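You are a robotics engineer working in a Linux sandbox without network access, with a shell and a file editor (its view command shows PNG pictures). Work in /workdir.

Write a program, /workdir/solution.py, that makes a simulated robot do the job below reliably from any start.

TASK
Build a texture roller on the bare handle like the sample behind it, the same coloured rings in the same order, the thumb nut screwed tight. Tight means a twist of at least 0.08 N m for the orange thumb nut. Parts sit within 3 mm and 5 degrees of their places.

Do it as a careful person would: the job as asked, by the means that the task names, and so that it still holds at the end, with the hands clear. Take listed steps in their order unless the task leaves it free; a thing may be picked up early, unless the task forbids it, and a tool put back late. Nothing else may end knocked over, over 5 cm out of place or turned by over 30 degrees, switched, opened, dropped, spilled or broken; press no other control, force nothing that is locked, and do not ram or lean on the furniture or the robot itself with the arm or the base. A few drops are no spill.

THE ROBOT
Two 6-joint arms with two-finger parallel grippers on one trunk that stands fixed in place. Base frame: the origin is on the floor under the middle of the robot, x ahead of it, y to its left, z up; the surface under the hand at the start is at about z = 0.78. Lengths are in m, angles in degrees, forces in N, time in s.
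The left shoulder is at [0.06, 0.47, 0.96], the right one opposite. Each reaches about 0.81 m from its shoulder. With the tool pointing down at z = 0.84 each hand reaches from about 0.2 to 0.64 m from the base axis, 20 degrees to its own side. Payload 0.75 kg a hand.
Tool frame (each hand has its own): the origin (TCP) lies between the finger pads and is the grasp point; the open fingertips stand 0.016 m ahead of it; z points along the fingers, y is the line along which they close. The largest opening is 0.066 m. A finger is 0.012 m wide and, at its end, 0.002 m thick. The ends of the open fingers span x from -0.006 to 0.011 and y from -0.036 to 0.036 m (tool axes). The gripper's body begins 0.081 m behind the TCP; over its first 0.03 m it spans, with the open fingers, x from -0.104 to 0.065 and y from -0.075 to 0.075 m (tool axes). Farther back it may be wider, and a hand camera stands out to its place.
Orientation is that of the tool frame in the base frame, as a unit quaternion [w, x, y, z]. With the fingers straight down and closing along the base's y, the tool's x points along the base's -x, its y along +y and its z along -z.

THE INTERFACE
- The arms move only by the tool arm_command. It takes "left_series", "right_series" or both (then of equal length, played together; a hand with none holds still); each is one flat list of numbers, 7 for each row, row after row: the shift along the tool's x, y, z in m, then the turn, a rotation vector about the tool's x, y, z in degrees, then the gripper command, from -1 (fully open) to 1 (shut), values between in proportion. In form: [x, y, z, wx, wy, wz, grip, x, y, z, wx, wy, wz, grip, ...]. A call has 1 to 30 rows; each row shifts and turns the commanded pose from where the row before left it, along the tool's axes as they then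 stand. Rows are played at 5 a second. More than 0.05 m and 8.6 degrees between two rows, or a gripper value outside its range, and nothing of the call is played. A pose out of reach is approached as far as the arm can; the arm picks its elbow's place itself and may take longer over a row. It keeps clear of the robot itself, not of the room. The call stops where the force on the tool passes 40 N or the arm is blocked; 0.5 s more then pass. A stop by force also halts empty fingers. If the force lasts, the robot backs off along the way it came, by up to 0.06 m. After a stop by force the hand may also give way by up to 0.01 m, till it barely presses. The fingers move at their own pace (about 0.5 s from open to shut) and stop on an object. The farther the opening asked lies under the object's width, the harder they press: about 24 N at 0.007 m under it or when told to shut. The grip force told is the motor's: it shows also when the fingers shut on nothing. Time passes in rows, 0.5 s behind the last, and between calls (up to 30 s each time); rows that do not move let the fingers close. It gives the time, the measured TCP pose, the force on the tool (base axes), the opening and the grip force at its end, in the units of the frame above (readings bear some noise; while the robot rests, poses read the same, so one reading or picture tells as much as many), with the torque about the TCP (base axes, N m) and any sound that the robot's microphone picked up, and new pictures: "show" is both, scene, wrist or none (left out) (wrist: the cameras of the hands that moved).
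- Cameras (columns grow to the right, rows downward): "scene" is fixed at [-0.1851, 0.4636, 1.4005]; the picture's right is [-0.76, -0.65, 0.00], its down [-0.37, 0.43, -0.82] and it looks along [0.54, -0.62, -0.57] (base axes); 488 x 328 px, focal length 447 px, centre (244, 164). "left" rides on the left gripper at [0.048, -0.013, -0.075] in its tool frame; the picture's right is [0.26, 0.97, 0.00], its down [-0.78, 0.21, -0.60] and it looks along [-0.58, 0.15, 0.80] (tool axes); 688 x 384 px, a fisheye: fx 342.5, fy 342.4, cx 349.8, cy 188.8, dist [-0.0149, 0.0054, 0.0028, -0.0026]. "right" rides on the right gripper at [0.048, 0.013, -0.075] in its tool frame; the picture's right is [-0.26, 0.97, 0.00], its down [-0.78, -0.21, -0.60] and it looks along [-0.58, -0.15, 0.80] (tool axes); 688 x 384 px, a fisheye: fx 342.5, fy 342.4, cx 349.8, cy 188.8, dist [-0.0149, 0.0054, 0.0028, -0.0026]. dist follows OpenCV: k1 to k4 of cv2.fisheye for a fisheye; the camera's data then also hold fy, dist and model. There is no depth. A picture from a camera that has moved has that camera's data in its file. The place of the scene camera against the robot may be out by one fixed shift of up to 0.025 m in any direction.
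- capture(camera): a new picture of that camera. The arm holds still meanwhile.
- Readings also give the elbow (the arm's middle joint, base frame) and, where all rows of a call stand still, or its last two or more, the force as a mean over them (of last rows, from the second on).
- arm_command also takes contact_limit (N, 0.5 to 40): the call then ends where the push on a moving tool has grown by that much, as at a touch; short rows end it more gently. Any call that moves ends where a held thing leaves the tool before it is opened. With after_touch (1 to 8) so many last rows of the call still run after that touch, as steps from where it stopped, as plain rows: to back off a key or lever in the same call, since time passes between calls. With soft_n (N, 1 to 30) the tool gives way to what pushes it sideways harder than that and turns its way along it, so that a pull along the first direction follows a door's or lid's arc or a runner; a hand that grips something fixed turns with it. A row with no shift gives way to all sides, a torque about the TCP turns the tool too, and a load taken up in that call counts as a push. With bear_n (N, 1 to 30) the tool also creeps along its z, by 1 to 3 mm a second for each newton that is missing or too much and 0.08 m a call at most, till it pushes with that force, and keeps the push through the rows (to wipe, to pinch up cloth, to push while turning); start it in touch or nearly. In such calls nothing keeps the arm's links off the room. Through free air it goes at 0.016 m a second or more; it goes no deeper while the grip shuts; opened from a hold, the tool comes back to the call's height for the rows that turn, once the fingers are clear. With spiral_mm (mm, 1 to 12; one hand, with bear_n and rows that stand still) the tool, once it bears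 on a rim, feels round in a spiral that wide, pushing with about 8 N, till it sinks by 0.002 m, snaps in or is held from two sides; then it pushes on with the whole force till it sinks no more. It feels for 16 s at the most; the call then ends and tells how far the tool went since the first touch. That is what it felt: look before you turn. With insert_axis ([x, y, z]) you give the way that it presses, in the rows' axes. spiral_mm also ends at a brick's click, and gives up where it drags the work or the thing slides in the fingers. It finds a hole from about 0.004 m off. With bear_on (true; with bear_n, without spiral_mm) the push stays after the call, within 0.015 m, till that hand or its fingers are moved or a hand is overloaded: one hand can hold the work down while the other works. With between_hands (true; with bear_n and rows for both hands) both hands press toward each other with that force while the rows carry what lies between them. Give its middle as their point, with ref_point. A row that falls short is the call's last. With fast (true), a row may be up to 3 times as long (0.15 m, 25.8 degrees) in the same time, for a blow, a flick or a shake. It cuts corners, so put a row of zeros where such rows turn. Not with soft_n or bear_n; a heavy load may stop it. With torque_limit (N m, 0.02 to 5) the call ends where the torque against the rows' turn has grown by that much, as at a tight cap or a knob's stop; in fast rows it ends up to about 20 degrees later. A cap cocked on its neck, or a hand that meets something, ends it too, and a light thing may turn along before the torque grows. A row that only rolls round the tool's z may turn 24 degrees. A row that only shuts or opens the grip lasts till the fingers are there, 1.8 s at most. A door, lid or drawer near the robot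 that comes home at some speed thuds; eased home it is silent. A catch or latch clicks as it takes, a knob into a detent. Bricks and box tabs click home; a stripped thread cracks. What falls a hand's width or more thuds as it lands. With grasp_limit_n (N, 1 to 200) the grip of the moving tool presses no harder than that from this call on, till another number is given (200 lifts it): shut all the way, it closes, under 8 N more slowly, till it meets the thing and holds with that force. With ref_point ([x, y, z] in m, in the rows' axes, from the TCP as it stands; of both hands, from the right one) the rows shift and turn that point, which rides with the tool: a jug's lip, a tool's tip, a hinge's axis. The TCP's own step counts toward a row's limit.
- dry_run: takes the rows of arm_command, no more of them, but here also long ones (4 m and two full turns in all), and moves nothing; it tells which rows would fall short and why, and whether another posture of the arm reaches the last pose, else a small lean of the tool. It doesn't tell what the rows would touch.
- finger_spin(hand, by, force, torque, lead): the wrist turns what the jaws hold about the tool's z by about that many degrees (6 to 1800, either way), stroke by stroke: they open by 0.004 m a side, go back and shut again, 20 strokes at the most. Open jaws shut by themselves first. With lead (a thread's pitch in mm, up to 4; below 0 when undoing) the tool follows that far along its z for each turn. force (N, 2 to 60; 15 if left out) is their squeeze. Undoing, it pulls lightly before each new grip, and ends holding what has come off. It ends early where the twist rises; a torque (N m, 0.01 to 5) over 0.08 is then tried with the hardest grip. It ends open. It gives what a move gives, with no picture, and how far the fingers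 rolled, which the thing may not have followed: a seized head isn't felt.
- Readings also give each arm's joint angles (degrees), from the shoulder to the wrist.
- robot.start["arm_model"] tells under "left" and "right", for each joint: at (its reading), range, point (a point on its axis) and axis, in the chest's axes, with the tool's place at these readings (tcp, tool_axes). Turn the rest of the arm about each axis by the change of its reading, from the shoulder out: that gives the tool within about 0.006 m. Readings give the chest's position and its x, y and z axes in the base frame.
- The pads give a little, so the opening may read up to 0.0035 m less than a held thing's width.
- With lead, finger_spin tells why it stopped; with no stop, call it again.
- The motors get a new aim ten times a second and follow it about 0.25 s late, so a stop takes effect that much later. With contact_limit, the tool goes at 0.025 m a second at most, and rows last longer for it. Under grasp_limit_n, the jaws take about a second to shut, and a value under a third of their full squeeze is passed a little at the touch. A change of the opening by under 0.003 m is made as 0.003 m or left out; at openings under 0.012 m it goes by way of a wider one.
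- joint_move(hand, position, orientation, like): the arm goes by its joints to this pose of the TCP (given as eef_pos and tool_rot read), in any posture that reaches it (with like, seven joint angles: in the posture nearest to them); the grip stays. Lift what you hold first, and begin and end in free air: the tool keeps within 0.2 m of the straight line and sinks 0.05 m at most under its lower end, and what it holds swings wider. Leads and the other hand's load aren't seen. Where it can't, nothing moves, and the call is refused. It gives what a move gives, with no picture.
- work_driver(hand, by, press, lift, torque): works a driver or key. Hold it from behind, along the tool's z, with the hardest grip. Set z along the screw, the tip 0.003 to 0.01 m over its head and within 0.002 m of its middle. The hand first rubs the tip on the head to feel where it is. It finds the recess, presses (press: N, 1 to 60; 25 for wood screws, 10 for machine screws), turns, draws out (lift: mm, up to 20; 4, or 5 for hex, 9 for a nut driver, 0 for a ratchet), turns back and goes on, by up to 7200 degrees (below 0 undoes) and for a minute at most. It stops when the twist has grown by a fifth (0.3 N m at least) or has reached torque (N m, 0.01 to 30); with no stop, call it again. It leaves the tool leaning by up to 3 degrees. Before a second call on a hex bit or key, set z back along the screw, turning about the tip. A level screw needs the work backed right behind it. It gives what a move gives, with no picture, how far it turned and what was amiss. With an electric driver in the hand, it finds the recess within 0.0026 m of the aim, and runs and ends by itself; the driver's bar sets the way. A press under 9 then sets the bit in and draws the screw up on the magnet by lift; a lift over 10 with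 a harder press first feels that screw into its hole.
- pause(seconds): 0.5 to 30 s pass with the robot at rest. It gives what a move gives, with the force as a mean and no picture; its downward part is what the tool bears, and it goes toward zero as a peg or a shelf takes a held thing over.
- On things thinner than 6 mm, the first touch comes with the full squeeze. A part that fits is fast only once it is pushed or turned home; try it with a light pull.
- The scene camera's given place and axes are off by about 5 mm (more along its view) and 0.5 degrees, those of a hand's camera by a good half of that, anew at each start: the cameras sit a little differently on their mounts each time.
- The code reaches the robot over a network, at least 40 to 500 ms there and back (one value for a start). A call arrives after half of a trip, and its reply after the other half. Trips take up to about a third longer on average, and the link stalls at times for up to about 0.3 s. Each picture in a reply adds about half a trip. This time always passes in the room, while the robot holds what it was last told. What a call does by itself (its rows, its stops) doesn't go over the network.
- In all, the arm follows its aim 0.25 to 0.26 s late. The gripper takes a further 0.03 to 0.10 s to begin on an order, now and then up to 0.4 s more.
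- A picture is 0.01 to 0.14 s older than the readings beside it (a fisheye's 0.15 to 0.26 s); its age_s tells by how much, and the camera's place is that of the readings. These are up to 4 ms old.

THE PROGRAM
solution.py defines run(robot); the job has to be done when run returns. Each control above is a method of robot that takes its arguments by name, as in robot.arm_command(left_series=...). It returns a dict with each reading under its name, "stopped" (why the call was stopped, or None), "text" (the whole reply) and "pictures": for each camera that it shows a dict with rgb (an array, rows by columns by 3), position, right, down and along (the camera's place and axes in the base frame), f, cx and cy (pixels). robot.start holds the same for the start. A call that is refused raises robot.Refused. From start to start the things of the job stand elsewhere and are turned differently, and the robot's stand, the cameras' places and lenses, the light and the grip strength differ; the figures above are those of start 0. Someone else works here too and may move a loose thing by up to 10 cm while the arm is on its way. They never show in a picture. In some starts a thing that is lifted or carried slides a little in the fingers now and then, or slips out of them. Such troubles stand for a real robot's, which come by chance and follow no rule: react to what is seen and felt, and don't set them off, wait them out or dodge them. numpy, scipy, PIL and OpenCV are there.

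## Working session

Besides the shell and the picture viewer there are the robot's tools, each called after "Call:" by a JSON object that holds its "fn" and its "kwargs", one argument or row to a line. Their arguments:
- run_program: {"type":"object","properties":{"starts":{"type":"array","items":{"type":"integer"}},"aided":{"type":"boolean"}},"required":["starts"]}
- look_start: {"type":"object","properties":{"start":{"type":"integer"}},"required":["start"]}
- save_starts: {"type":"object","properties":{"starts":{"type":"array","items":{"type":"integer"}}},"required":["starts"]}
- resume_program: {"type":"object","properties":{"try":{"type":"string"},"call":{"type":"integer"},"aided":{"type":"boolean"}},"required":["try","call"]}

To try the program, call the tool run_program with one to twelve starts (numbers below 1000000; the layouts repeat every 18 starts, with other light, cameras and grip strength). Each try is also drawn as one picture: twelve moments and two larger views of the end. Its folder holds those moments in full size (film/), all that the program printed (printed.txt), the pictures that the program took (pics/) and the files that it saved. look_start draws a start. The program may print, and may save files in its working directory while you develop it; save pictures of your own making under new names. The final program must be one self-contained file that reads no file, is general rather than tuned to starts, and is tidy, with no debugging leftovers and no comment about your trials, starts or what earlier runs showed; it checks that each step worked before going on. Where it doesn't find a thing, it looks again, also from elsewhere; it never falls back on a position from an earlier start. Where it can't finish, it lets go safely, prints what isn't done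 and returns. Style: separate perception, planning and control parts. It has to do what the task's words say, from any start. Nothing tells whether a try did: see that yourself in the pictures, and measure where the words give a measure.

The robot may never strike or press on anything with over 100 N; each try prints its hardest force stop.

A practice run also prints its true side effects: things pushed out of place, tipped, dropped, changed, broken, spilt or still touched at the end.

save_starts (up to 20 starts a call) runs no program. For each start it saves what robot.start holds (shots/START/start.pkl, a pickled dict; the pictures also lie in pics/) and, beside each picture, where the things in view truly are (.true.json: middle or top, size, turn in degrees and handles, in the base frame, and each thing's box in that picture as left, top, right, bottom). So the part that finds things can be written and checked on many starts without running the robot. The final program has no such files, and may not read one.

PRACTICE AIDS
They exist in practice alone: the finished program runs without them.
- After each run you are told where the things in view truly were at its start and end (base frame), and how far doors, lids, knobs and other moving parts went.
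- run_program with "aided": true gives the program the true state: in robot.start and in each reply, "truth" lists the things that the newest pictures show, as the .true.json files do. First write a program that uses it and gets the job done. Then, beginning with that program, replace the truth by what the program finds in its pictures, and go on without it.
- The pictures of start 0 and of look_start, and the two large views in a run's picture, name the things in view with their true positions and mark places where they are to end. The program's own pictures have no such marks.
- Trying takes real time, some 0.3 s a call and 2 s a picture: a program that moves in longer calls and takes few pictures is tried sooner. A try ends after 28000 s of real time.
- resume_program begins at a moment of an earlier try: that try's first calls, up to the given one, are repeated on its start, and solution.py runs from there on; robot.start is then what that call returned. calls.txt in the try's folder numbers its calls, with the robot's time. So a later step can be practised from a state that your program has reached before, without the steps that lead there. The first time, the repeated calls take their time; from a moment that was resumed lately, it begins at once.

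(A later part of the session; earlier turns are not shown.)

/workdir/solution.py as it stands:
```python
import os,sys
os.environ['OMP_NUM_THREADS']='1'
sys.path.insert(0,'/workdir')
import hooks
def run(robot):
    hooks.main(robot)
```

```bash
cd /workdir && cat src/4_*.py
```

```text
# ----------------------------------------------------------------------------
# Perception: finding things and keeping track of them
# ----------------------------------------------------------------------------

class Guess(NamedTuple):
    shape: Shape
    parent: object
    local: np.ndarray
    deviation: np.ndarray


class Part(Frame):
    """A loose part. Its parent is the board while it lies about, a tool while it is held, else the handle."""

    def __init__(self, scene, name):
        self.kind = KINDS[name]
        super().__init__(scene, name, self.kind.shapes[0])
        self.seat = None
        self.last_place = None

    @property
    def held(self):
        return isinstance(self.parent, ToolFrame)

    def adopt(self, guess):
        self.shape = guess.shape
        self.put(guess.parent, guess.local, guess.deviation)

    def turned(self, parent, local, deviation):
        """Guesses at a pose: with either face up and at every yaw, where that shows."""
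        yaws = np.arange(-45, 45, 7.5) * DEG if self.kind.square else [0.0]
        return [Guess(shape, parent, local @ upright(0, 0, 0, yaw), deviation)
                for shape, yaw in product(self.kind.shapes, yaws)]


class Eyes:
    """Keeps the scene up to date from the readings and from the cameras of both hands."""

    CELL = 3 * MM
    LIKELY, SURE = 0.45, 0.62
    IN_HAND = np.r_[np.array([2.0, 1.0, 2.0]) * MM, np.array([1.5, 3.0, 3.0]) * DEG]

    def __init__(self, robot):
        self.robot = robot
        self.scene = scene = Scene()
        self.tools, self.cameras, self.unfitted = {}, {}, set(HANDS)
        for hand in HANDS:
            tool = self.tools[hand] = ToolFrame(scene, Chain(robot.start, hand), robot.start)
            data = robot.start['pictures'][hand]
            camera = pose(data['position'], nearest_rotation(np.c_[data['right'], data['down'], data['along']]))
            self.cameras[hand] = Frame(scene, 'camera')
            self.cameras[hand].put(tool, inverse(tool.read_pose) @ camera, spread(2, 4, 0.3, 0.3))
        self.board = scene.add(Frame(scene, 'board', board_shape()))
        self.label = scene.add(Frame(scene, 'label', label_shape()))
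        self.sample = scene.add(Frame(scene, 'sample', sample_shape([])))
        self.handle = scene.add(Frame(scene, 'handle', handle_shape()))
        self.parts = {name: scene.add(Part(scene, name)) for name in KINDS}

    def follow(self, reading):
        for tool in self.tools.values():
            tool.follow(reading)

    def view(self, hand, reply=None):
        """A new picture of a hand's camera, or the one that came with a reply."""
        reply = reply or self.robot.capture(camera=hand)
        view = View(self.scene, self.cameras[hand], Picture(reply['pictures'][hand]))
        opening = self.tools[hand].opening
        if hand in self.unfitted and opening > 60 * MM and view.fit_fingers(opening):
            self.unfitted.remove(hand)
        view.hide_fingers(opening)
        return view

    def look(self, hand, without=None):
        """Take a picture and fit the scene to it; parts that are not where they lay are forgotten."""
        view, saved = self.view(hand), self.scene.save()
        while True:
            things = [thing for thing in self.scene.solids() if thing is not without]
            view.fit(things)
            if view.agreement(things) < 0.25:
                self.scene.restore(saved)
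                return view
            looks = {thing: view.colour_likeness(thing) for thing in things if self.lies_about(thing)}
            gone = [part for part, likeness in looks.items() if likeness is not None and likeness < 0.27]
            if not gone:
                return view
            self.scene.restore(saved)
            for part in gone:
                self.lose(part)

    def lies_about(self, thing):
        return isinstance(thing, Part) and thing.parent is self.board

    def lose(self, part):
        if part.known:
            part.last_place = part.within(self.board)[:3, 3]
        part.forget()

    def level_handle(self):
        """The handle stands flat again, somewhere within its cleats."""
        T = self.handle.relative
        self.handle.put(self.board, upright(T[0, 3], T[1, 3], 0, heading(T)), spread(0.8, 0.2, 0.15, 0.4))

    # The fixture

    def find_fixture(self, view):
        """Find the board by its white label, and check it by the sample and the handle beside that."""
        scene, fixture = self.scene, [self.board, self.label, self.sample, self.handle]
        saved = scene.save()
        for place in self.label_places(view):
            self.board.put(None, place @ upright(*np.multiply(LABEL_SPOT, -MM), 0), spread(40, 8, 0.1, 8))
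            self.label.put(self.board, np.eye(4), spread(0.05, 0.05, 0.01, 0.01))
            self.sample.put(self.board, upright(*np.multiply(SAMPLE_SPOT, MM), 0), spread(0.7, 0.2, 0.2, 1))
            self.handle.put(self.board, upright(*np.multiply(AXLE_SPOT, MM), 0), spread(0.7, 0.2, 0.2, 0.4))
            view.fit([self.label], 10, (8, 6, 5, 4, 3))
            if view.agreement([self.label]) > 0.65:
                view.fit(fixture)
                if view.agreement([self.sample]) > 0.55 and view.agreement([self.board, self.handle]) > 0.35:
                    return True
            scene.restore(saved)
        for thing in fixture:
            thing.forget()
        return False

    def recognise_fixture(self, view):
        """Fit a first picture of the other hand, whose errors are still unknown, to the fixture."""
        saved = self.scene.save()
        for first in (self.label, self.sample):
            view.fit([first], 120, (6, 4, 3))
            view.fit([self.board, self.label, self.sample, self.handle])
            if view.agreement([self.label]) > 0.65 and view.agreement([self.board, self.handle]) > 0.35:
                return True
            self.scene.restore(saved)
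        return False

    def label_places(self, view):
        x, y = np.meshgrid(np.arange(0.15, 0.8, self.CELL), np.arange(-0.5, 0.5, self.CELL), indexing='ij')
        world = np.dstack([x, y, np.full_like(x, TABLE_HEIGHT + BOARD_THICKNESS * MM)])
        plan = view.plan_of('white', world)
        cells = np.moveaxis(np.mgrid[-22:23, -22:23], 0, -1) * self.CELL / MM
        yaws, scores = np.arange(-90, 90, 5) * DEG, []
        for yaw in yaws:
            outside = (np.abs(cells @ rotation(UP * yaw)[:2, :2]) - np.array(LABEL_SIZE) / 2).max(-1)
            scores.append(stands_out(plan, outside < 0, (outside > 2) & (outside < 12)))
        return [upright(*world[row, column], yaws[k] + flip)
                for k, row, column in peaks(np.array(scores), 0.2, 10, 4) for flip in (0, np.pi)]

    def read_rings(self, view, axle):
        """The colours of the rings on the sample or the handle, bottom first; None if any is in doubt."""
        eye = view.camera.within(axle)[:3, 3]
        angles = np.arctan2(eye[1], eye[0]) + np.linspace(-0.8, 0.8, 15)
        order = []
        for seat in RING_SEATS:
            wall = [(23.3 * np.cos(a), 23.3 * np.sin(a), seat + z) for a, z in product(angles, (4.5, 6.5, 8.5))]
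            world = transform(axle.pose, np.array(wall) * MM)
            pixels = view.pixels(world[view.sees(world)])
            if len(pixels) < 20:
                return None
            votes = {colour: (view.picture.likeness(pixels, colour) > 0.5).mean() for colour in RING_OUTLINES}
            order.append(max(votes, key=votes.get))
            if votes[order[-1]] < max(0.5, 0.7 * sum(votes.values())):
                return None
        return order if len(set(order)) == len(order) else None

    # Loose parts

    def take_stock(self, view):
        """Look for the parts whose places are unknown; disc and washer only on the pedestals."""
        pedestals = [np.array(spot) * MM for spot in PEDESTALS]
        for name in (*RING_OUTLINES, 'nut', 'disc', 'washer', 'core'):
            part = self.parts[name]
            if not part.known:
                places = pedestals if name in ('disc', 'washer') else self.likely_places(view, part)
                self.choose(view, part, [self.standing(part, place, 4) for place in places], self.SURE)

    def find(self, view, part):
        """Search the whole picture for a part."""
        self.lose(part)
        places = self.likely_places(view, part)
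        return (self.choose(view, part, self.on_axle(part) + [self.standing(part, at, 4) for at in places], self.SURE)
                or self.choose(view, part, [self.toppled(part, at, 8) for at in places], self.SURE)
                or self.choose(view, part, [self.standing(part, at, 4, propped=True) for at in places], self.SURE))

    def watch(self, hand, part):
        """Take a picture and measure a part anew. Returns whether it is still near where it was."""
        view = self.look(hand, without=part)
        before, parent, local = part.pose, part.parent, part.relative
        if part.held:
            former = Guess(part.shape, parent, local, self.IN_HAND)
            if self.choose(view, part, self.in_hand(part), self.LIKELY):
                return True
            part.adopt(former)
            return False
        if parent is self.handle:
            nearby = self.on_axle(part)
        elif lean(local) < 8 * DEG:
            nearby = [self.standing(part, local[:3, 3], 3, heading(local))]
        else:
            nearby = [[Guess(part.shape, parent, local, spread(3, 1, 2, 4))]]
        found = self.choose(view, part, nearby, self.LIKELY) or self.find(view, part)
        return found and np.linalg.norm((part.pose - before)[:2, 3]) < 20 * MM

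    def choose(self, view, part, groups, least):
        """Fit the most promising guesses of each group, and keep the best that the picture bears out."""
        scene, best = self.scene, None
        self.lose(part)
        saved = scene.save()
        for guesses in groups:
            ratings = [self.rate(view, part, guess) for guess in guesses]
            for index in np.argsort(ratings)[::-1][:2]:
                if ratings[index] > -0.12:
                    part.adopt(guesses[index])
                    view.fit([part])
                    belief = self.belief(view, part)
                    if belief > (best[0] + 0.03 if best else least) and not self.overlaps(part):
                        best = belief, guesses[index], scene.save()
                    scene.restore(saved)
        part.forget()
        if best:
            part.adopt(best[1])
            scene.restore(best[2])
        return part.known

    def rate(self, view, part, guess):
        part.adopt(guess)
        outlines = view.outlines([part])
        return outlines[0].slide(outlines[0].play(self.scene.cov)[1], 45)[0] if outlines else -1.0

    @staticmethod
    def belief(view, part):
        """How well the picture bears out a part's pose: near 1 for a good fit."""
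        outlines = view.outlines([part])
        if not outlines:
            return 0.0
        edges = (outlines[0].agreement() - 0.6 / np.sqrt(outlines[0].weights.sum())) / part.kind.crispness
        likeness = view.colour_likeness(part)
        return edges - (0.15 if likeness is None else 3 * max(0.0, 0.42 - likeness))

    def overlaps(self, part):
        """Whether a part would lie where another one does."""
        middle = transform(part.pose, part.shape.middle)[:2]
        return self.lies_about(part) and any(
            np.linalg.norm(transform(other.pose, other.shape.middle)[:2] - middle) < 0.45 * other.shape.width
            for other in self.parts.values() if other is not part and self.lies_about(other))

    def likely_places(self, view, part):
        """Places on the board or the table where a patch of the part's colour and size shows."""
        x, y = np.meshgrid(np.arange(-0.17, 0.2, self.CELL), np.arange(-0.56, 0.32, self.CELL), indexing='ij')
        places = np.dstack([x, y, floor_height(np.dstack([x, y]))])
        plan = view.plan_of(part.kind.colour, transform(self.board.pose, places + UP * min(part.shape.height, 7 * MM)))
        radii = np.hypot(*np.mgrid[-14:15, -14:15]) * self.CELL / (part.shape.width / 2)
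        scores = stands_out(plan, radii < 1, (radii > 1.1) & (radii < 1.7))
        return [places[cell] for cell in peaks(scores, 0.15, 8, 6)]

    def standing(self, part, place, error, yaw=0.0, propped=False):
        """Guesses of a part that stands near a place, on its pedestal if there is one."""
        x, y, z = place[0], place[1], floor_height(place)
        for spot in np.array(list(PEDESTALS)) * MM:
            if np.linalg.norm(place[:2] - spot) < 9 * MM:
                z = PEDESTAL_HEIGHT * MM
        if propped:
            return part.turned(self.board, upright(x, y, z + 5 * MM, yaw), spread(error, 4, 12, 4))
        return part.turned(self.board, upright(x, y, z, yaw), spread(error, 0.5, 0.5, 4))

    def toppled(self, part, place, error):
        """Guesses of a part that lies on its side near a place."""
        if part.kind.lying is None:
            return []
        rest = part.shape.rested(rotation((0, part.kind.lying, 0)))
        return [Guess(part.shape, self.board, upright(*place, yaw) @ rest, spread(error, 1, 2, 6))
                for yaw in np.arange(0, 360, 10) * DEG]

    def on_axle(self, part):
        """Guesses of a part that is home on the axle, or has stuck on the way."""
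        if part.seat is None:
            return []
        return [[guess for height in np.arange(part.seat, AXLE_TOP + 2 * MM, 3 * MM)
                 for guess in part.turned(self.handle, upright(0, 0, height), spread(0.7, 1.5, 2, 4))]]

    def in_hand(self, part):
        """Guesses of a held part: as it was, turned about its axis, or swung between the fingers."""
        tool, local = part.parent, part.relative
        swung = [Guess(part.shape, tool, pose(FINGERTIP, rotation((0, angle, 0))) @ pose(-FINGERTIP) @ local, 2 * self.IN_HAND)
                 for angle in np.array([-45, -30, -20, -10, 0, 10, 20, 30, 45]) * DEG]
        return [part.turned(tool, local, self.IN_HAND), swung]
```

```bash
cd /workdir && cat src/5_*.py src/6_*.py
```

```text
# ----------------------------------------------------------------------------
# Planning
# ----------------------------------------------------------------------------

class Placement(NamedTuple):
    cost: float
    base: Frame         # the handle, or the board when the part is only set down
    place: np.ndarray   # the part's pose in that frame


class Hold(NamedTuple):
    cost: float
    hand: str
    grip: np.ndarray    # the tool's pose in the part's frame


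def cheapest(options):
    best = min(options, key=lambda option: option[0], default=(np.inf,))
    return best if np.isfinite(best[0]) else None


def outward_axis(tool, position):
    """A turn about this axis makes the fingers point away from the shoulder."""
    return unit(np.cross(position - tool.chain.shoulder, UP))


def stretch(tool, T):
    """The cost of a pose that needs a straight elbow or a leaning hand."""
    bend = tool.bend(T)
    if bend < 15 * DEG:
        return np.inf
    return (max(42 * DEG - bend, 0) / (10 * DEG)) ** 2 + (lean(T) / (20 * DEG)) ** 2


def strain(tool, T):
    """The cost of a pose for the whole arm; infinite near a joint's limit or a straight wrist."""
    cost = stretch(tool, T)
    q = tool.posture(T) if np.isfinite(cost) else None
    low, high = tool.chain.limits.T
    if q is None or min((q - low)[2:].min(), (high - q)[2:].min()) < 10 * DEG or q[4] < 20 * DEG:
        return np.inf
    return cost + (max(45 * DEG - q[4], 0) / (15 * DEG)) ** 2 + (q[3] / (45 * DEG)) ** 2 + (q[5] / (200 * DEG)) ** 2


class Routes:
    """Poses to look from, to rest in and to screw in, and the ways to them."""

    DOWN_SIGHT = np.array([-35, 0, 185]) * MM
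    SIDE_SIGHT = np.array([-140, 0, 110]) * MM
    HEADROOM = 32 * MM
    WOUND_BACK = -150 * DEG

    def __init__(self, eyes):
        self.eyes = eyes

    @staticmethod
    def rest(hand):
        side = 1 if hand == 'left' else -1
        return hand_pose((0.29, side * 0.38, 1.02), -side * 20 * DEG)

    def viewpoint(self, target, yaw=0.0, sight=DOWN_SIGHT, hands=HANDS):
        """The hand and the pose that best bring a point into a line of sight clear of the fingers."""
        options = []
        for hand, tilt in product(hands, np.arange(0, 31, 5) * DEG):
            tool = self.eyes.tools[hand]
            R = rotation(outward_axis(tool, target) * tilt) @ hand_pose(target, yaw)[:3, :3]
            ray = R @ sight
            T = pose(target + ray * sight[2] / ray[2], R)
            options.append((strain(tool, T), hand, T))
        best = cheapest(options)
        return best[1:] if best else None

    def viewpoints(self, targets, **options):
        """Views of some points: first all from straight ahead, then from either side."""
        for yaw, target in product(np.array([0, 50, -50]) * DEG, targets):
            found = self.viewpoint(np.asarray(target), yaw, **options)
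            if found:
                yield found

    def spinner(self, tool, position):
        """The tool pointing down at a place, with its last joint wound back for a stroke."""
        T = hand_pose(position)
        q = tool.posture(T)
        return None if q is None else T @ upright(0, 0, 0, self.WOUND_BACK - tool.chain.roll_sense * q[5])

    def eased(self, tool, T):
        """The pose, leaned just as far as it takes to keep the elbow bent."""
        axis = outward_axis(tool, T[:3, 3])
        leaned = (displaced(T, np.r_[0, 0, 0, axis * angle]) for angle in np.arange(60) * DEG)
        return next((each for each in leaned if tool.bend(each) > 26 * DEG), T)

    def route(self, tool, goal):
        """Three legs of poses: up, across above everything that stands on the board, and down."""
        start, goal = tool.pose, self.eased(tool, goal)
        end = tool.posture(goal)
        if end is None:
            raise Trouble(f'the {tool.hand} hand cannot reach its goal')
        count = 1 + int(max(np.linalg.norm((goal - start)[:2, 3]) / (30 * MM), np.abs(end - tool.joints).max() / (7 * DEG)))
        turns = [(tool.parent.pose @ tool.chain.forward(q + tool.error)[0])[:3, :3]
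                 for q in np.linspace(tool.joints, end, count + 1)]
        points = np.vstack([*gripper_points(66 * MM)] + [
            transform(part.relative, part.shape.points) for part in self.eyes.parts.values() if part.parent is tool])
        floor = self.eyes.board.pose[2, 3] if self.eyes.board.known else TABLE_HEIGHT + 40 * MM
        across = []
        for position, R in zip(np.linspace(start[:3, 3], goal[:3, 3], count + 1), turns):
            lowest = position[2] + (points @ R[2]).min()
            across.append(raised(pose(position, R), max(0.0, floor + ROLLER_TOP + self.HEADROOM - lowest)))
        legs = self.plumb_line(start, across[0]), across[1:], self.plumb_line(across[-1], goal)
        return [[self.eased(tool, T) for T in leg] for leg in legs]

    @staticmethod
    def plumb_line(start, end):
        return list(np.linspace(start, end, 2 + int(abs(end[2, 3] - start[2, 3]) / (18 * MM)))[1:])


class Handling:
    """Chooses how to hold one part and where to put it, as things stand now."""

    YAWS = np.arange(0, 360, 15) * DEG
    QUARTERS = YAWS[::6]
    HOVER = 7 * MM
    DETOUR = 4.0

    def __init__(self, eyes, part):
        self.eyes, self.part, self.kind = eyes, part, part.kind
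        self.obstacles = [(inverse(thing.pose), prism) for thing in eyes.scene.solids() if thing is not part
                          for prism in thing.shape.prisms if prism.solid is not None]
        self.into_board = inverse(eyes.board.pose)
        self._costs, self._spots = {}, {}

    def distances(self, points):
        return np.min([prism.distances(transform(into, points)) for into, prism in self.obstacles], 0)

    def heights(self, points, margin=0.0):
        local = transform(self.into_board, points)
        return local[:, 2] - floor_height(local, margin)

    def off_floor(self, T):
        """The pose, raised if the fingertips would be in the board or the table."""
        tips = transform(T, gripper_points(self.kind.opening)[0])
        return raised(T, max(0.0, 0.3 * MM - self.heights(tips, 3 * MM).min()))

    def cost(self, hand, T, rise):
        """The cost of coming straight down on a pose from some height, and of opening the fingers there."""
        key = hand, np.round(T, 4).tobytes()
        if key not in self._costs:
            cost = strain(self.eyes.tools[hand], raised(T, rise))
            self._costs[key] = cost + self.crowding(T) if np.isfinite(cost) else cost
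        return self._costs[key]

    def crowding(self, T):
        fingers, body = (transform(T, points) for points in gripper_points(self.kind.opening))
        distances = self.distances(np.vstack([fingers, body]))
        finger_room = distances[:len(fingers)].min()
        body_room = min(distances[len(fingers):].min(), self.heights(body).min())
        if finger_room < 0.8 * MM or body_room < 4 * MM:
            return np.inf
        return (3 * MM / finger_room) ** 2 + (12 * MM / body_room) ** 2

    def hold(self, near=None):
        """The hand and the grip that are best for both taking the part and putting it in its next place.

        A tool that is already `near` is kept as it stands unless that costs much more.
        """
        part, kind, best = self.part, self.kind, Hold(np.inf, None, None)
        pitches = np.arange(0, 41, 10) if lean(part.pose) < 45 * DEG else np.arange(40, 101, 5)
        for pitch, sign, yaw, hand in product(pitches * DEG, (1, -1), self.QUARTERS if kind.square else self.YAWS, HANDS):
            ideal = part.pose @ hand_pose(UP * kind.waist, yaw, sign * pitch) @ pose(UP * kind.bite - FINGERTIP)
            T = self.off_floor(ideal)
            cost = ((T - ideal)[2, 3] / (2 * MM)) ** 2
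            if near:
                cost += 3 * min(np.linalg.norm(difference(T, near.pose)[3:]) / (45 * DEG) + (hand != near.hand), 1.0) ** 2
            if abs(T[2, 1]) > 0.35 or T[2, 2] > -0.5 or cost + stretch(self.eyes.tools[hand], T) >= best.cost:
                continue
            cost += self.cost(hand, T, 20 * MM)
            grip = inverse(part.pose) @ T
            placement = self.placement(hand, grip) if cost < best.cost else None
            if placement and cost + placement.cost < best.cost:
                best = Hold(cost + placement.cost, hand, grip)
        if best.hand is None:
            raise Trouble(f'no hand can take the {part.name}')
        return best

    def placement(self, hand, grip):
        """On the axle if the hand gets there well with this grip, else where it can be taken up better."""
        direct = self.on_axle(hand, grip)
        if direct and direct.cost < self.DETOUR:
            return direct
        return cheapest(option for option in (direct, self.on_board(hand, grip)) if option)

    def on_axle(self, hand, grip):
        handle, core = self.eyes.handle, self.eyes.parts['core']
        keyed = self.kind.square and self.part is not core
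        places = [upright(0, 0, self.kind.let_go, yaw)
                  for yaw in (heading(core.relative) + self.QUARTERS if keyed else self.YAWS)]
        rise = AXLE_TOP + self.HOVER - self.kind.let_go
        return cheapest(Placement(self.cost(hand, handle.pose @ place @ grip, rise), handle, place) for place in places)

    def on_board(self, hand, grip):
        board = self.eyes.board
        options = []
        for (onward, spot), yaw in product(self.free_spots(hand), self.YAWS):
            place = upright(*spot, yaw)
            T = self.off_floor(board.pose @ place @ grip)
            options.append(Placement(self.DETOUR + onward + self.cost(hand, T, 20 * MM), board, place))
        return cheapest(options)

    def as_it_hangs(self, hand):
        """A place on the board for the part in its present attitude."""
        spot = self.free_spots(hand)[0][1]
        return Placement(np.inf, self.eyes.board, pose(spot) @ self.part.shape.rested(self.part.within(self.eyes.board)[:3, :3]))

    def free_spots(self, hand):
        """Bare spots of the board that this hand reaches, each with the cost of the way on to the axle."""
        if hand not in self._spots:
            board, label, tools = self.eyes.board, self.eyes.label, self.eyes.tools
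            spots = np.array(list(product(np.arange(-96, 97, 12), np.arange(-240, 241, 12), [0]))) * MM
            world = transform(board.pose, spots)
            room = np.minimum(self.distances(world), label.shape.prisms[0].distances(spots)) - self.part.shape.width / 2
            axle = transform(self.eyes.handle.pose, UP * (AXLE_TOP + self.HOVER + self.kind.waist))
            last_leg = {each: self.reach(tools[each], axle, 25 * DEG) for each in HANDS}
            options = []
            for spot, place, gap in zip(spots, world + UP * (self.kind.waist + 20 * MM), room):
                if gap > 8 * MM:
                    onward = min(self.reach(tools[each], place, 0) + last_leg[each] for each in HANDS) + (10 * MM / gap) ** 2
                    options.append((onward + self.reach(tools[hand], place, 25 * DEG), onward, spot))
            options.sort(key=lambda option: option[0])
            self._spots[hand] = [option[1:] for option in options[:4:3]]
        return self._spots[hand]

    @staticmethod
    def reach(tool, position, most):
        """The least stretch with which the fingertips get to a place, leaning no more than `most`."""
        axis = outward_axis(tool, position)
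        return min(stretch(tool, pose(position, rotation(axis * tilt) @ DOWNWARD) @ pose(-FINGERTIP * UP))
                   for tilt in np.arange(0, most + DEG, 12 * DEG))


# ----------------------------------------------------------------------------
# Control
# ----------------------------------------------------------------------------

class Arm:
    """Moves one hand. Goals are true poses; commands are in the terms of the arm's readings."""

    MOST_ROWS, ROW_SHIFT, ROW_TURN, WIDEST = 30, 35 * MM, 8 * DEG, 66 * MM
    STILL = np.zeros(6)

    def __init__(self, robot, eyes, hand):
        self.robot, self.eyes, self.hand = robot, eyes, hand
        self.tool = eyes.tools[hand]
        self.command, self.grip = self.tool.read_pose, -1.0

    def send(self, steps, **options):
        """Play steps of the commanded pose along its own axes. Returns why the robot stopped, or None."""
        for first in range(0, len(steps), self.MOST_ROWS):
            some = steps[first:first + self.MOST_ROWS]
            rows = [[*step[:3], *np.degrees(step[3:]), self.grip] for step in some]
            try:
                reply = self.robot.arm_command(**{self.hand + '_series': np.ravel(rows).tolist()}, **options)
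            except self.robot.Refused as refusal:
                raise Trouble(f'the robot refused a move: {refusal}') from refusal
            self.eyes.follow(reply)
            if reply['stopped']:
                self.command = self.tool.read_pose
                return reply['stopped']
            for step in some:
                self.command = self.command @ step_pose(step)
        return None

    def play(self, *legs):
        """Go through some lists of commands, and pause after each list."""
        steps, last = [], self.command
        for leg in legs:
            for command in leg:
                start, d = last, difference(command, last)
                count = 1 + int(max(np.linalg.norm(d[:3]) / self.ROW_SHIFT, np.linalg.norm(d[3:]) / self.ROW_TURN))
                for k in range(1, count + 1):
                    T = displaced(start, d * k / count)
                    steps.append(difference(inverse(last) @ T, np.eye(4)))
                    last = T
            steps.append(self.STILL)
        stopped = self.send(steps)
        if stopped:
            raise Trouble(f'the {self.hand} arm was stopped: {stopped}')

    def aim(self, goal):
        """What the arm reads when its tool is truly at the goal."""
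        q = self.tool.posture(goal)
        if q is None:
            raise Trouble(f'the {self.hand} hand cannot reach its goal')
        return self.tool.chain.forward(q)[0]

    def follow(self, legs):
        self.play(*[[self.aim(T) for T in leg] for leg in legs])

    def shift(self, goal):
        """Go to a near goal in one move, keeping the lead that the command has over the arm."""
        self.play([displaced(self.command, difference(self.aim(goal), self.tool.read_pose))])

    def settle(self, goal, point=FINGERTIP, aside=1.0 * MM, above=1.0 * MM, below=3.0 * MM):
        """Creep till a point of the tool is at its goal; it sinks only while it is in line above that."""
        lowest, pushed = np.inf, 0.0
        for count in range(45):
            miss = transform(goal, point) - transform(self.tool.pose, point)
            step = 0.7 * difference(self.aim(goal), self.tool.read_pose)
            off = max(np.hypot(*miss[:2]) / aside, np.linalg.norm(step[3:]) / DEG) / (1 + count / 25)
            if off < 1 and -above < miss[2] < below:
                return
            if miss[2] >= below:
                step[2], lowest = max(step[2], 3 * MM), np.inf
            else:
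                step[2] = np.clip(step[2], -2.5 * MM, -1 * MM) if miss[2] <= -above and off < 1.5 else 0.0
            if -miss[2] < lowest - 0.5 * MM:
                lowest, pushed = -miss[2], 0.0
            if self.command[2, 3] < self.tool.read_pose[2, 3] + 2 * MM:
                pushed -= step[2]
            if pushed > 12 * MM:
                raise Trouble(f'the {self.hand} hand is held up')
            self.play([displaced(self.command, step)])
        raise Trouble(f'the {self.hand} hand does not settle')

    def open_to(self, width=WIDEST):
        self.set_grip(max(-1.0, 1 - 2 * width / self.WIDEST))

    def shut(self):
        self.set_grip(1.0)

    def set_grip(self, grip):
        if grip != self.grip:
            self.grip = grip
            self.send([self.STILL] * 3)

    def holds(self, width):
        return self.grip == 1.0 and 0.8 * width - 2 * MM < self.tool.opening < 1.1 * width + 3 * MM

    @property
    def rolled(self):
        """The angle of the last joint, counted about the tool's z."""
        return self.tool.chain.roll_sense * self.tool.joints[5]

    def roll(self, angle, per_row, **options):
        count = 1 + int(abs(angle) / per_row - 1e-6)
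        return self.send([np.r_[0, 0, 0, 0, 0, angle / count]] * count, **options)

    def turn_about(self, point, angle):
        """Turn about a line along the tool's z through one of its points."""
        self.play([self.command @ upright(*point, angle) @ pose(-point)], [])
```

```bash
cd /workdir && cat src/7_*.py; cat build.py ed.py lg
```

```text
# ----------------------------------------------------------------------------
# The job
# ----------------------------------------------------------------------------

class Missing(Trouble):
    """Something has been looked for everywhere."""


class Job:
    SEARCH_SPOTS = np.array([(0, 170, 0), (-30, -20, 0), (-20, -290, 0), (70, -150, 0), (-90, -170, 0)]) * MM

    def __init__(self, robot):
        self.robot = robot
        self.eyes = Eyes(robot)
        self.routes = Routes(self.eyes)
        self.arms = {hand: Arm(robot, self.eyes, hand) for hand in HANDS}
        self.order = None
        self.to_do = ['read the sample', 'put on the core', 'put on the rings', 'put on the disc',
                      'put on the washer', 'put on the nut', 'tighten the nut']

    def run(self):
        try:
            self.survey()
            self.to_do.pop(0)
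            for names in (['core'], self.order, ['disc'], ['washer'], ['nut']):
                for name in names:
                    self.mount(self.eyes.parts[name])
                self.to_do.pop(0)
            self.tighten(self.eyes.parts['nut'])
            self.to_do.pop(0)
        except Trouble as trouble:
            print(f'Giving up, as {trouble}. Not done: {", ".join(self.to_do)}.')
        self.withdraw()

    # Getting about

    def travel(self, hand, goal):
        for other in HANDS:
            if other != hand:
                self.park(other)
        self.arms[hand].follow(self.routes.route(self.eyes.tools[hand], goal))

    def park(self, hand):
        arm, rest = self.arms[hand], self.routes.rest(hand)
        if np.linalg.norm((arm.tool.pose - rest)[:3, 3]) > 60 * MM:
            arm.follow(self.routes.route(arm.tool, rest))

    def visit(self, viewpoints):
        """Bring a camera to each of some viewpoints in turn, and give its hand."""
        for hand, T in viewpoints:
            try:
                self.travel(hand, T)
            except Trouble as trouble:
                print(f'Leaving out a view, as {trouble}.')
                continue
            self.arms[hand].open_to()
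            yield hand

    def withdraw(self):
        """Set down what is still held, and take both hands away."""
        steps = [partial(self.set_aside, part) for part in self.eyes.parts.values() if part.held]
        for hand, arm in self.arms.items():
            steps += [arm.open_to, partial(self.park, hand)]
        for step in steps:
            try:
                step()
            except Trouble as trouble:
                print(f'While withdrawing, {trouble}.')

    # Looking round

    def survey(self):
        """Find the fixture, learn the errors of both arms, read the sample, and see where the parts lie."""
        eyes = self.eyes
        self.find_fixture()
        for hand, spot in (('left', self.SEARCH_SPOTS[0]), ('right', self.SEARCH_SPOTS[2])):
            self.calibrate(hand)
            if self.order is None:
                self.read_sample(hand)
            for _ in islice(self.visit(self.routes.viewpoints([transform(eyes.board.pose, spot)], hands=[hand])), 1):
                eyes.take_stock(eyes.look(hand))
        if self.order is None:
            raise Missing('the colours of the sample cannot be read')
        for name, seat in [*SEATS.items(), *zip(self.order, RING_SEATS * MM)]:
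            eyes.parts[name].seat = seat

    def find_fixture(self):
        eyes = self.eyes
        if any(map(eyes.find_fixture, [eyes.view(hand, self.robot.start) for hand in HANDS])):
            return
        targets = [(x, y, TABLE_HEIGHT) for y, x in product((0, 0.15, -0.15), (0.48, 0.4, 0.56))]
        for hand in self.visit(self.routes.viewpoints(targets, sight=1.5 * Routes.DOWN_SIGHT)):
            if eyes.find_fixture(eyes.view(hand)):
                return
        raise Missing('the board with the sample is nowhere in sight')

    def calibrate(self, hand):
        eyes = self.eyes
        targets = transform(eyes.board.pose, np.array([(20, -20, 0), (0, -60, 0)]) * MM)
        for _ in self.visit(self.routes.viewpoints(targets, sight=1.15 * Routes.DOWN_SIGHT, hands=[hand])):
            view = eyes.view(hand)
            if eyes.recognise_fixture(view):
                eyes.take_stock(view)
                return
        raise Missing(f'the {hand} camera does not recognise the board')

    def read_sample(self, hand):
        """Read the sample's colours till two views agree."""
        eyes, readings = self.eyes, []
        middle = transform(eyes.sample.pose, eyes.sample.shape.middle)
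        for _ in self.visit(self.routes.viewpoints([middle, middle + 25 * MM * UP], sight=Routes.SIDE_SIGHT, hands=[hand])):
            view = eyes.look(hand)
            order = eyes.read_rings(view, eyes.sample)
            eyes.take_stock(view)
            if order and order in readings:
                self.order, eyes.sample.shape = order, sample_shape(order)
                return
            readings.append(order)

    def search(self, part):
        eyes = self.eyes
        spots = list(self.SEARCH_SPOTS)
        if part.last_place is not None:
            spots = sorted(spots + [part.last_place * [1, 1, 0]], key=lambda at: np.linalg.norm(at - part.last_place))
        for hand in self.visit(self.routes.viewpoints(transform(eyes.board.pose, spots))):
            if eyes.find(eyes.look(hand), part):
                return
        raise Missing(f'the {part.name} is nowhere in sight')

    # Mounting a part

    def mount(self, part):
        """Bring a part home on the axle, from wherever it is and whatever happens to it on the way."""
        misses = 0
        for _ in range(24):
            try:
                if not part.known:
                    self.search(part)
                elif not part.held:
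                    misses = 0
                    self.pick(part)
                elif misses < 3:
                    misses += 1
                    self.deliver(part)
                else:
                    self.set_aside(part)
            except Missing:
                raise
            except Trouble as trouble:
                print(f'Trying again, as {trouble}.')
                self.check_grip(part)
            if self.is_home(part):
                return
        raise Trouble(f'the {part.name} does not go on')

    def is_home(self, part):
        if part.parent is not self.eyes.handle:
            return False
        return part.relative[2, 3] < part.seat + 1.8 * MM and lean(part.relative) < 6 * DEG

    def check_grip(self, part):
        """Forget a part that has left the fingers."""
        if part.held and not self.arms[part.parent.hand].holds(part.kind.width):
            self.eyes.lose(part)

    def pick(self, part):
        eyes, kind = self.eyes, part.kind
        hold = Handling(eyes, part).hold()
        for _ in range(3):
            arm = self.arms[hold.hand]
            arm.open_to(kind.opening)
            hover = raised(part.pose @ hold.grip, 45 * MM)
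            self.travel(hold.hand, hover)
            if not eyes.watch(hold.hand, part):
                raise Trouble(f'the {part.name} is no longer where it was')
            hold = Handling(eyes, part).hold(near=arm.tool)
            if hold.hand == arm.hand and self.is_above(arm.tool, part.pose @ hold.grip):
                break
        else:
            raise Trouble(f'the {part.name} looks different from each side')
        if self.is_home(part):
            return
        self.take(arm, part, part.pose @ hold.grip)

    @staticmethod
    def is_above(tool, goal):
        d = difference(goal, tool.pose)
        return np.hypot(*d[:2]) < 25 * MM and np.linalg.norm(d[3:]) < 25 * DEG

    def take(self, arm, part, goal):
        """Come down on a part from just above it, and grip it."""
        eyes, kind = self.eyes, part.kind
        clear = max(transform(part.pose, part.shape.points)[:, 2]) + 6 * MM - transform(goal, FINGERTIP)[2]
        arm.shift(raised(goal, clear + 6 * MM))
        before = part.pose[:3, 3]
        if not eyes.watch(arm.hand, part) or np.linalg.norm(part.pose[:3, 3] - before) > 6 * MM:
            raise Trouble(f'the {part.name} has moved')
        goal = pose(part.pose[:3, 3] - before) @ goal
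        arm.settle(raised(goal, clear), aside=2 * MM, above=np.inf, below=4 * MM)
        arm.shift(raised(goal, 4 * MM))
        arm.settle(goal, aside=1.3 * MM, above=0.7 * MM, below=3 * MM)
        arm.shut()
        if not arm.holds(kind.width):
            arm.open_to(kind.opening)
            raise Trouble(f'the fingers missed the {part.name}')
        local = part.within(arm.tool)
        local[1, 3] -= transform(local, UP * kind.waist)[1]
        part.put(arm.tool, local, eyes.IN_HAND)

    def deliver(self, part):
        """Carry a held part to the axle or to a free spot, and put it there."""
        placement = Handling(self.eyes, part).placement(part.parent.hand, inverse(part.relative))
        if placement is None:
            raise Trouble(f'the {part.name} sits badly in the fingers')
        if placement.base is self.eyes.handle:
            self.thread_on(part, placement.place)
        else:
            self.set_down(part, placement.place)

    def set_aside(self, part):
        handling, hand = Handling(self.eyes, part), part.parent.hand
        self.set_down(part, (handling.on_board(hand, inverse(part.relative)) or handling.as_it_hangs(hand)).place)

    def set_down(self, part, place):
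        eyes, arm = self.eyes, self.arms[part.parent.hand]

        def goal(height):
            return raised(Handling(eyes, part).off_floor(eyes.board.pose @ place @ inverse(part.relative)), height)

        self.travel(arm.hand, goal(25 * MM))
        eyes.watch(arm.hand, part)
        arm.shift(goal(6 * MM))
        try:
            arm.settle(goal(0), aside=3 * MM, above=0.8 * MM, below=np.inf)
        except Trouble:
            if part.within(eyes.board)[2, 3] > place[2, 3] + 8 * MM:
                raise
        x, y, _ = part.within(eyes.board)[:3, 3]
        arm.open_to(part.kind.opening)
        part.put(eyes.board, pose((x, y, place[2, 3]), place[:3, :3]), spread(2, 0.5, 0.5, 3))

    def thread_on(self, part, place):
        """Line a held part up over the axle, lower it till the axle guides it, and let it slide home."""
        eyes, arm, kind = self.eyes, self.arms[part.parent.hand], part.kind
        yaw, hover = heading(place), AXLE_TOP + Handling.HOVER

        def goal(height):
            now = heading(part.within(eyes.handle))
            keyed = kind.square and part.name != 'core'
            wanted = now + wrap(heading(eyes.parts['core'].relative) - now, np.pi / 2) if keyed else now
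            return eyes.handle.pose @ upright(0, 0, height, wanted) @ inverse(part.relative)

        def check():
            if not eyes.watch(arm.hand, part):
                raise Trouble(f'the {part.name} cannot be seen in the fingers')
            return part.within(eyes.handle)

        if np.hypot(*part.within(eyes.handle)[:2, 3]) > 6 * MM:
            self.travel(arm.hand, eyes.handle.pose @ upright(0, 0, hover + 14 * MM, yaw) @ inverse(part.relative))
            check()
            arm.shift(goal(hover + 4 * MM))
        for _ in range(3):
            arm.settle(goal(hover), part.relative[:3, 3], aside=0.8 * MM, above=1.5 * MM, below=4 * MM)
            now = check()
            if np.hypot(*now[:2, 3]) < 1.5 * MM and lean(now) < 3 * DEG:
                break
        arm.settle(goal(kind.let_go), part.relative[:3, 3], aside=1.0 * MM, above=0.5 * MM, below=np.inf)
        now = check()
        if np.hypot(*now[:2, 3]) > 3 * MM or now[2, 3] > kind.let_go + 2 * MM or lean(now) > 8 * DEG:
            raise Trouble(f'the {part.name} has not gone over the axle')
        arm.open_to(kind.opening)
        part.put(eyes.handle, upright(0, 0, part.seat, heading(now)), spread(0.5, 1, 1, 4))
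        arm.follow([[self.routes.eased(arm.tool, raised(arm.tool.pose, rise)) for rise in (15 * MM, 30 * MM)]])
        eyes.level_handle()
        for other in eyes.parts.values():
            if other.parent is eyes.handle:
                other.loosen(spread(0.2, 0.05, 0.1, 3 if other.kind.square else 0))
        eyes.watch(arm.hand, part)

    # The nut

    def tighten(self, nut):
        """Run the nut down stroke by stroke, then turn it home in small steps while feeling the twist."""
        eyes = self.eyes
        position = transform(nut.pose, UP * 19 * MM)
        arm = max(self.arms.values(), key=lambda each: each.tool.bend(hand_pose(position)))
        goal = self.routes.spinner(arm.tool, position)
        if goal is None:
            raise Trouble('no hand reaches the nut from straight above')
        arm.open_to(nut.kind.opening)
        self.travel(arm.hand, raised(goal, 30 * MM))
        self.watch_nut(arm, nut)
        arm.shift(raised(self.nut_grip(arm, nut, 0), 8 * MM))
        snug = False
        for _ in range(20):
            self.watch_nut(arm, nut)
            point = np.array([3.0 if snug else 0.5, 0, 0]) * MM
            arm.settle(self.nut_grip(arm, nut, point[0]), aside=0.7 * MM, above=1.5 * MM, below=4.5 * MM)
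            arm.shut()
            if not arm.holds(nut.kind.width):
                raise Trouble('the fingers missed the nut')
            if snug:
                tight = self.turn_home(arm, point)
                snug = False
            else:
                tight = False
                snug = bool(arm.roll(-2 * Routes.WOUND_BACK, 10 * DEG, torque_limit=0.06))
            arm.open_to(nut.kind.opening)
            if tight:
                self.watch_nut(arm, nut)
                if nut.relative[2, 3] > NUT_HOME + 1.8 * MM:
                    raise Trouble('the nut has jammed above its seat')
                return
            arm.roll(Routes.WOUND_BACK - arm.rolled, 20 * DEG)
        raise Trouble('the nut does not get tight')

    def watch_nut(self, arm, nut):
        self.eyes.level_handle()
        if not self.eyes.watch(arm.hand, nut) or not self.is_home(nut):
            raise Trouble('the nut has come off')

    def nut_grip(self, arm, nut, offset):
        """The tool upright over the nut at its present yaw, with the nut so far along its x."""
        position = transform(self.eyes.handle.pose, UP * (nut.relative[2, 3] + 19 * MM))
        return hand_pose(position, heading(arm.tool.pose) + np.pi) @ pose((-offset, 0, 0))

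    @staticmethod
    def turn_home(arm, point):
        """Turn on in small steps till the nut is at its stop. Returns whether it got there."""
        firm = 0
        for _ in range(36):
            arm.turn_about(point, 3 * DEG)
            firm = firm + 1 if arm.tool.twist > 0.12 else 0
            if arm.tool.twist > 0.23 or firm > 10:
                return True
        return False


def run(robot):
    Job(robot).run()
import glob,sys
if sys.argv[1]=='final':
    open('/workdir/solution.py','w').write(''.join(open(f).read() for f in sorted(glob.glob('/workdir/src/[1-9]_*.py'))))
else:
    open('/workdir/solution.py','w').write("import os,sys\nos.environ['OMP_NUM_THREADS']='1'\nsys.path.insert(0,'/workdir')\nimport hooks\ndef run(robot):\n    hooks.main(robot%s)\n"%''.join(','+a for a in sys.argv[2:]))
def sub(f,a,b):
    import glob
    f=glob.glob(f'/workdir/src/{f}_*.py')[0] if isinstance(f,int) else f
    s=open(f).read();assert s.count(a)==1,(f,a[:80],s.count(a));open(f,'w').write(s.replace(a,b))
#!/bin/bash
# lg run from to : compact log
awk -v a=${2:-0} -v b=${3:-99999} '$1>=a && $1<=b' /workdir/runs/$1*/log.txt | sed -E 's/ +/ /g; s/\[ /[/g; s/\.( |\])/\1/g; s/ lag .*q / q/' | grep -vE "${4:- (take|deliver|thread_on|mount|stock) }" | cut -d' ' -f2,4- | cut -c1-200
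```

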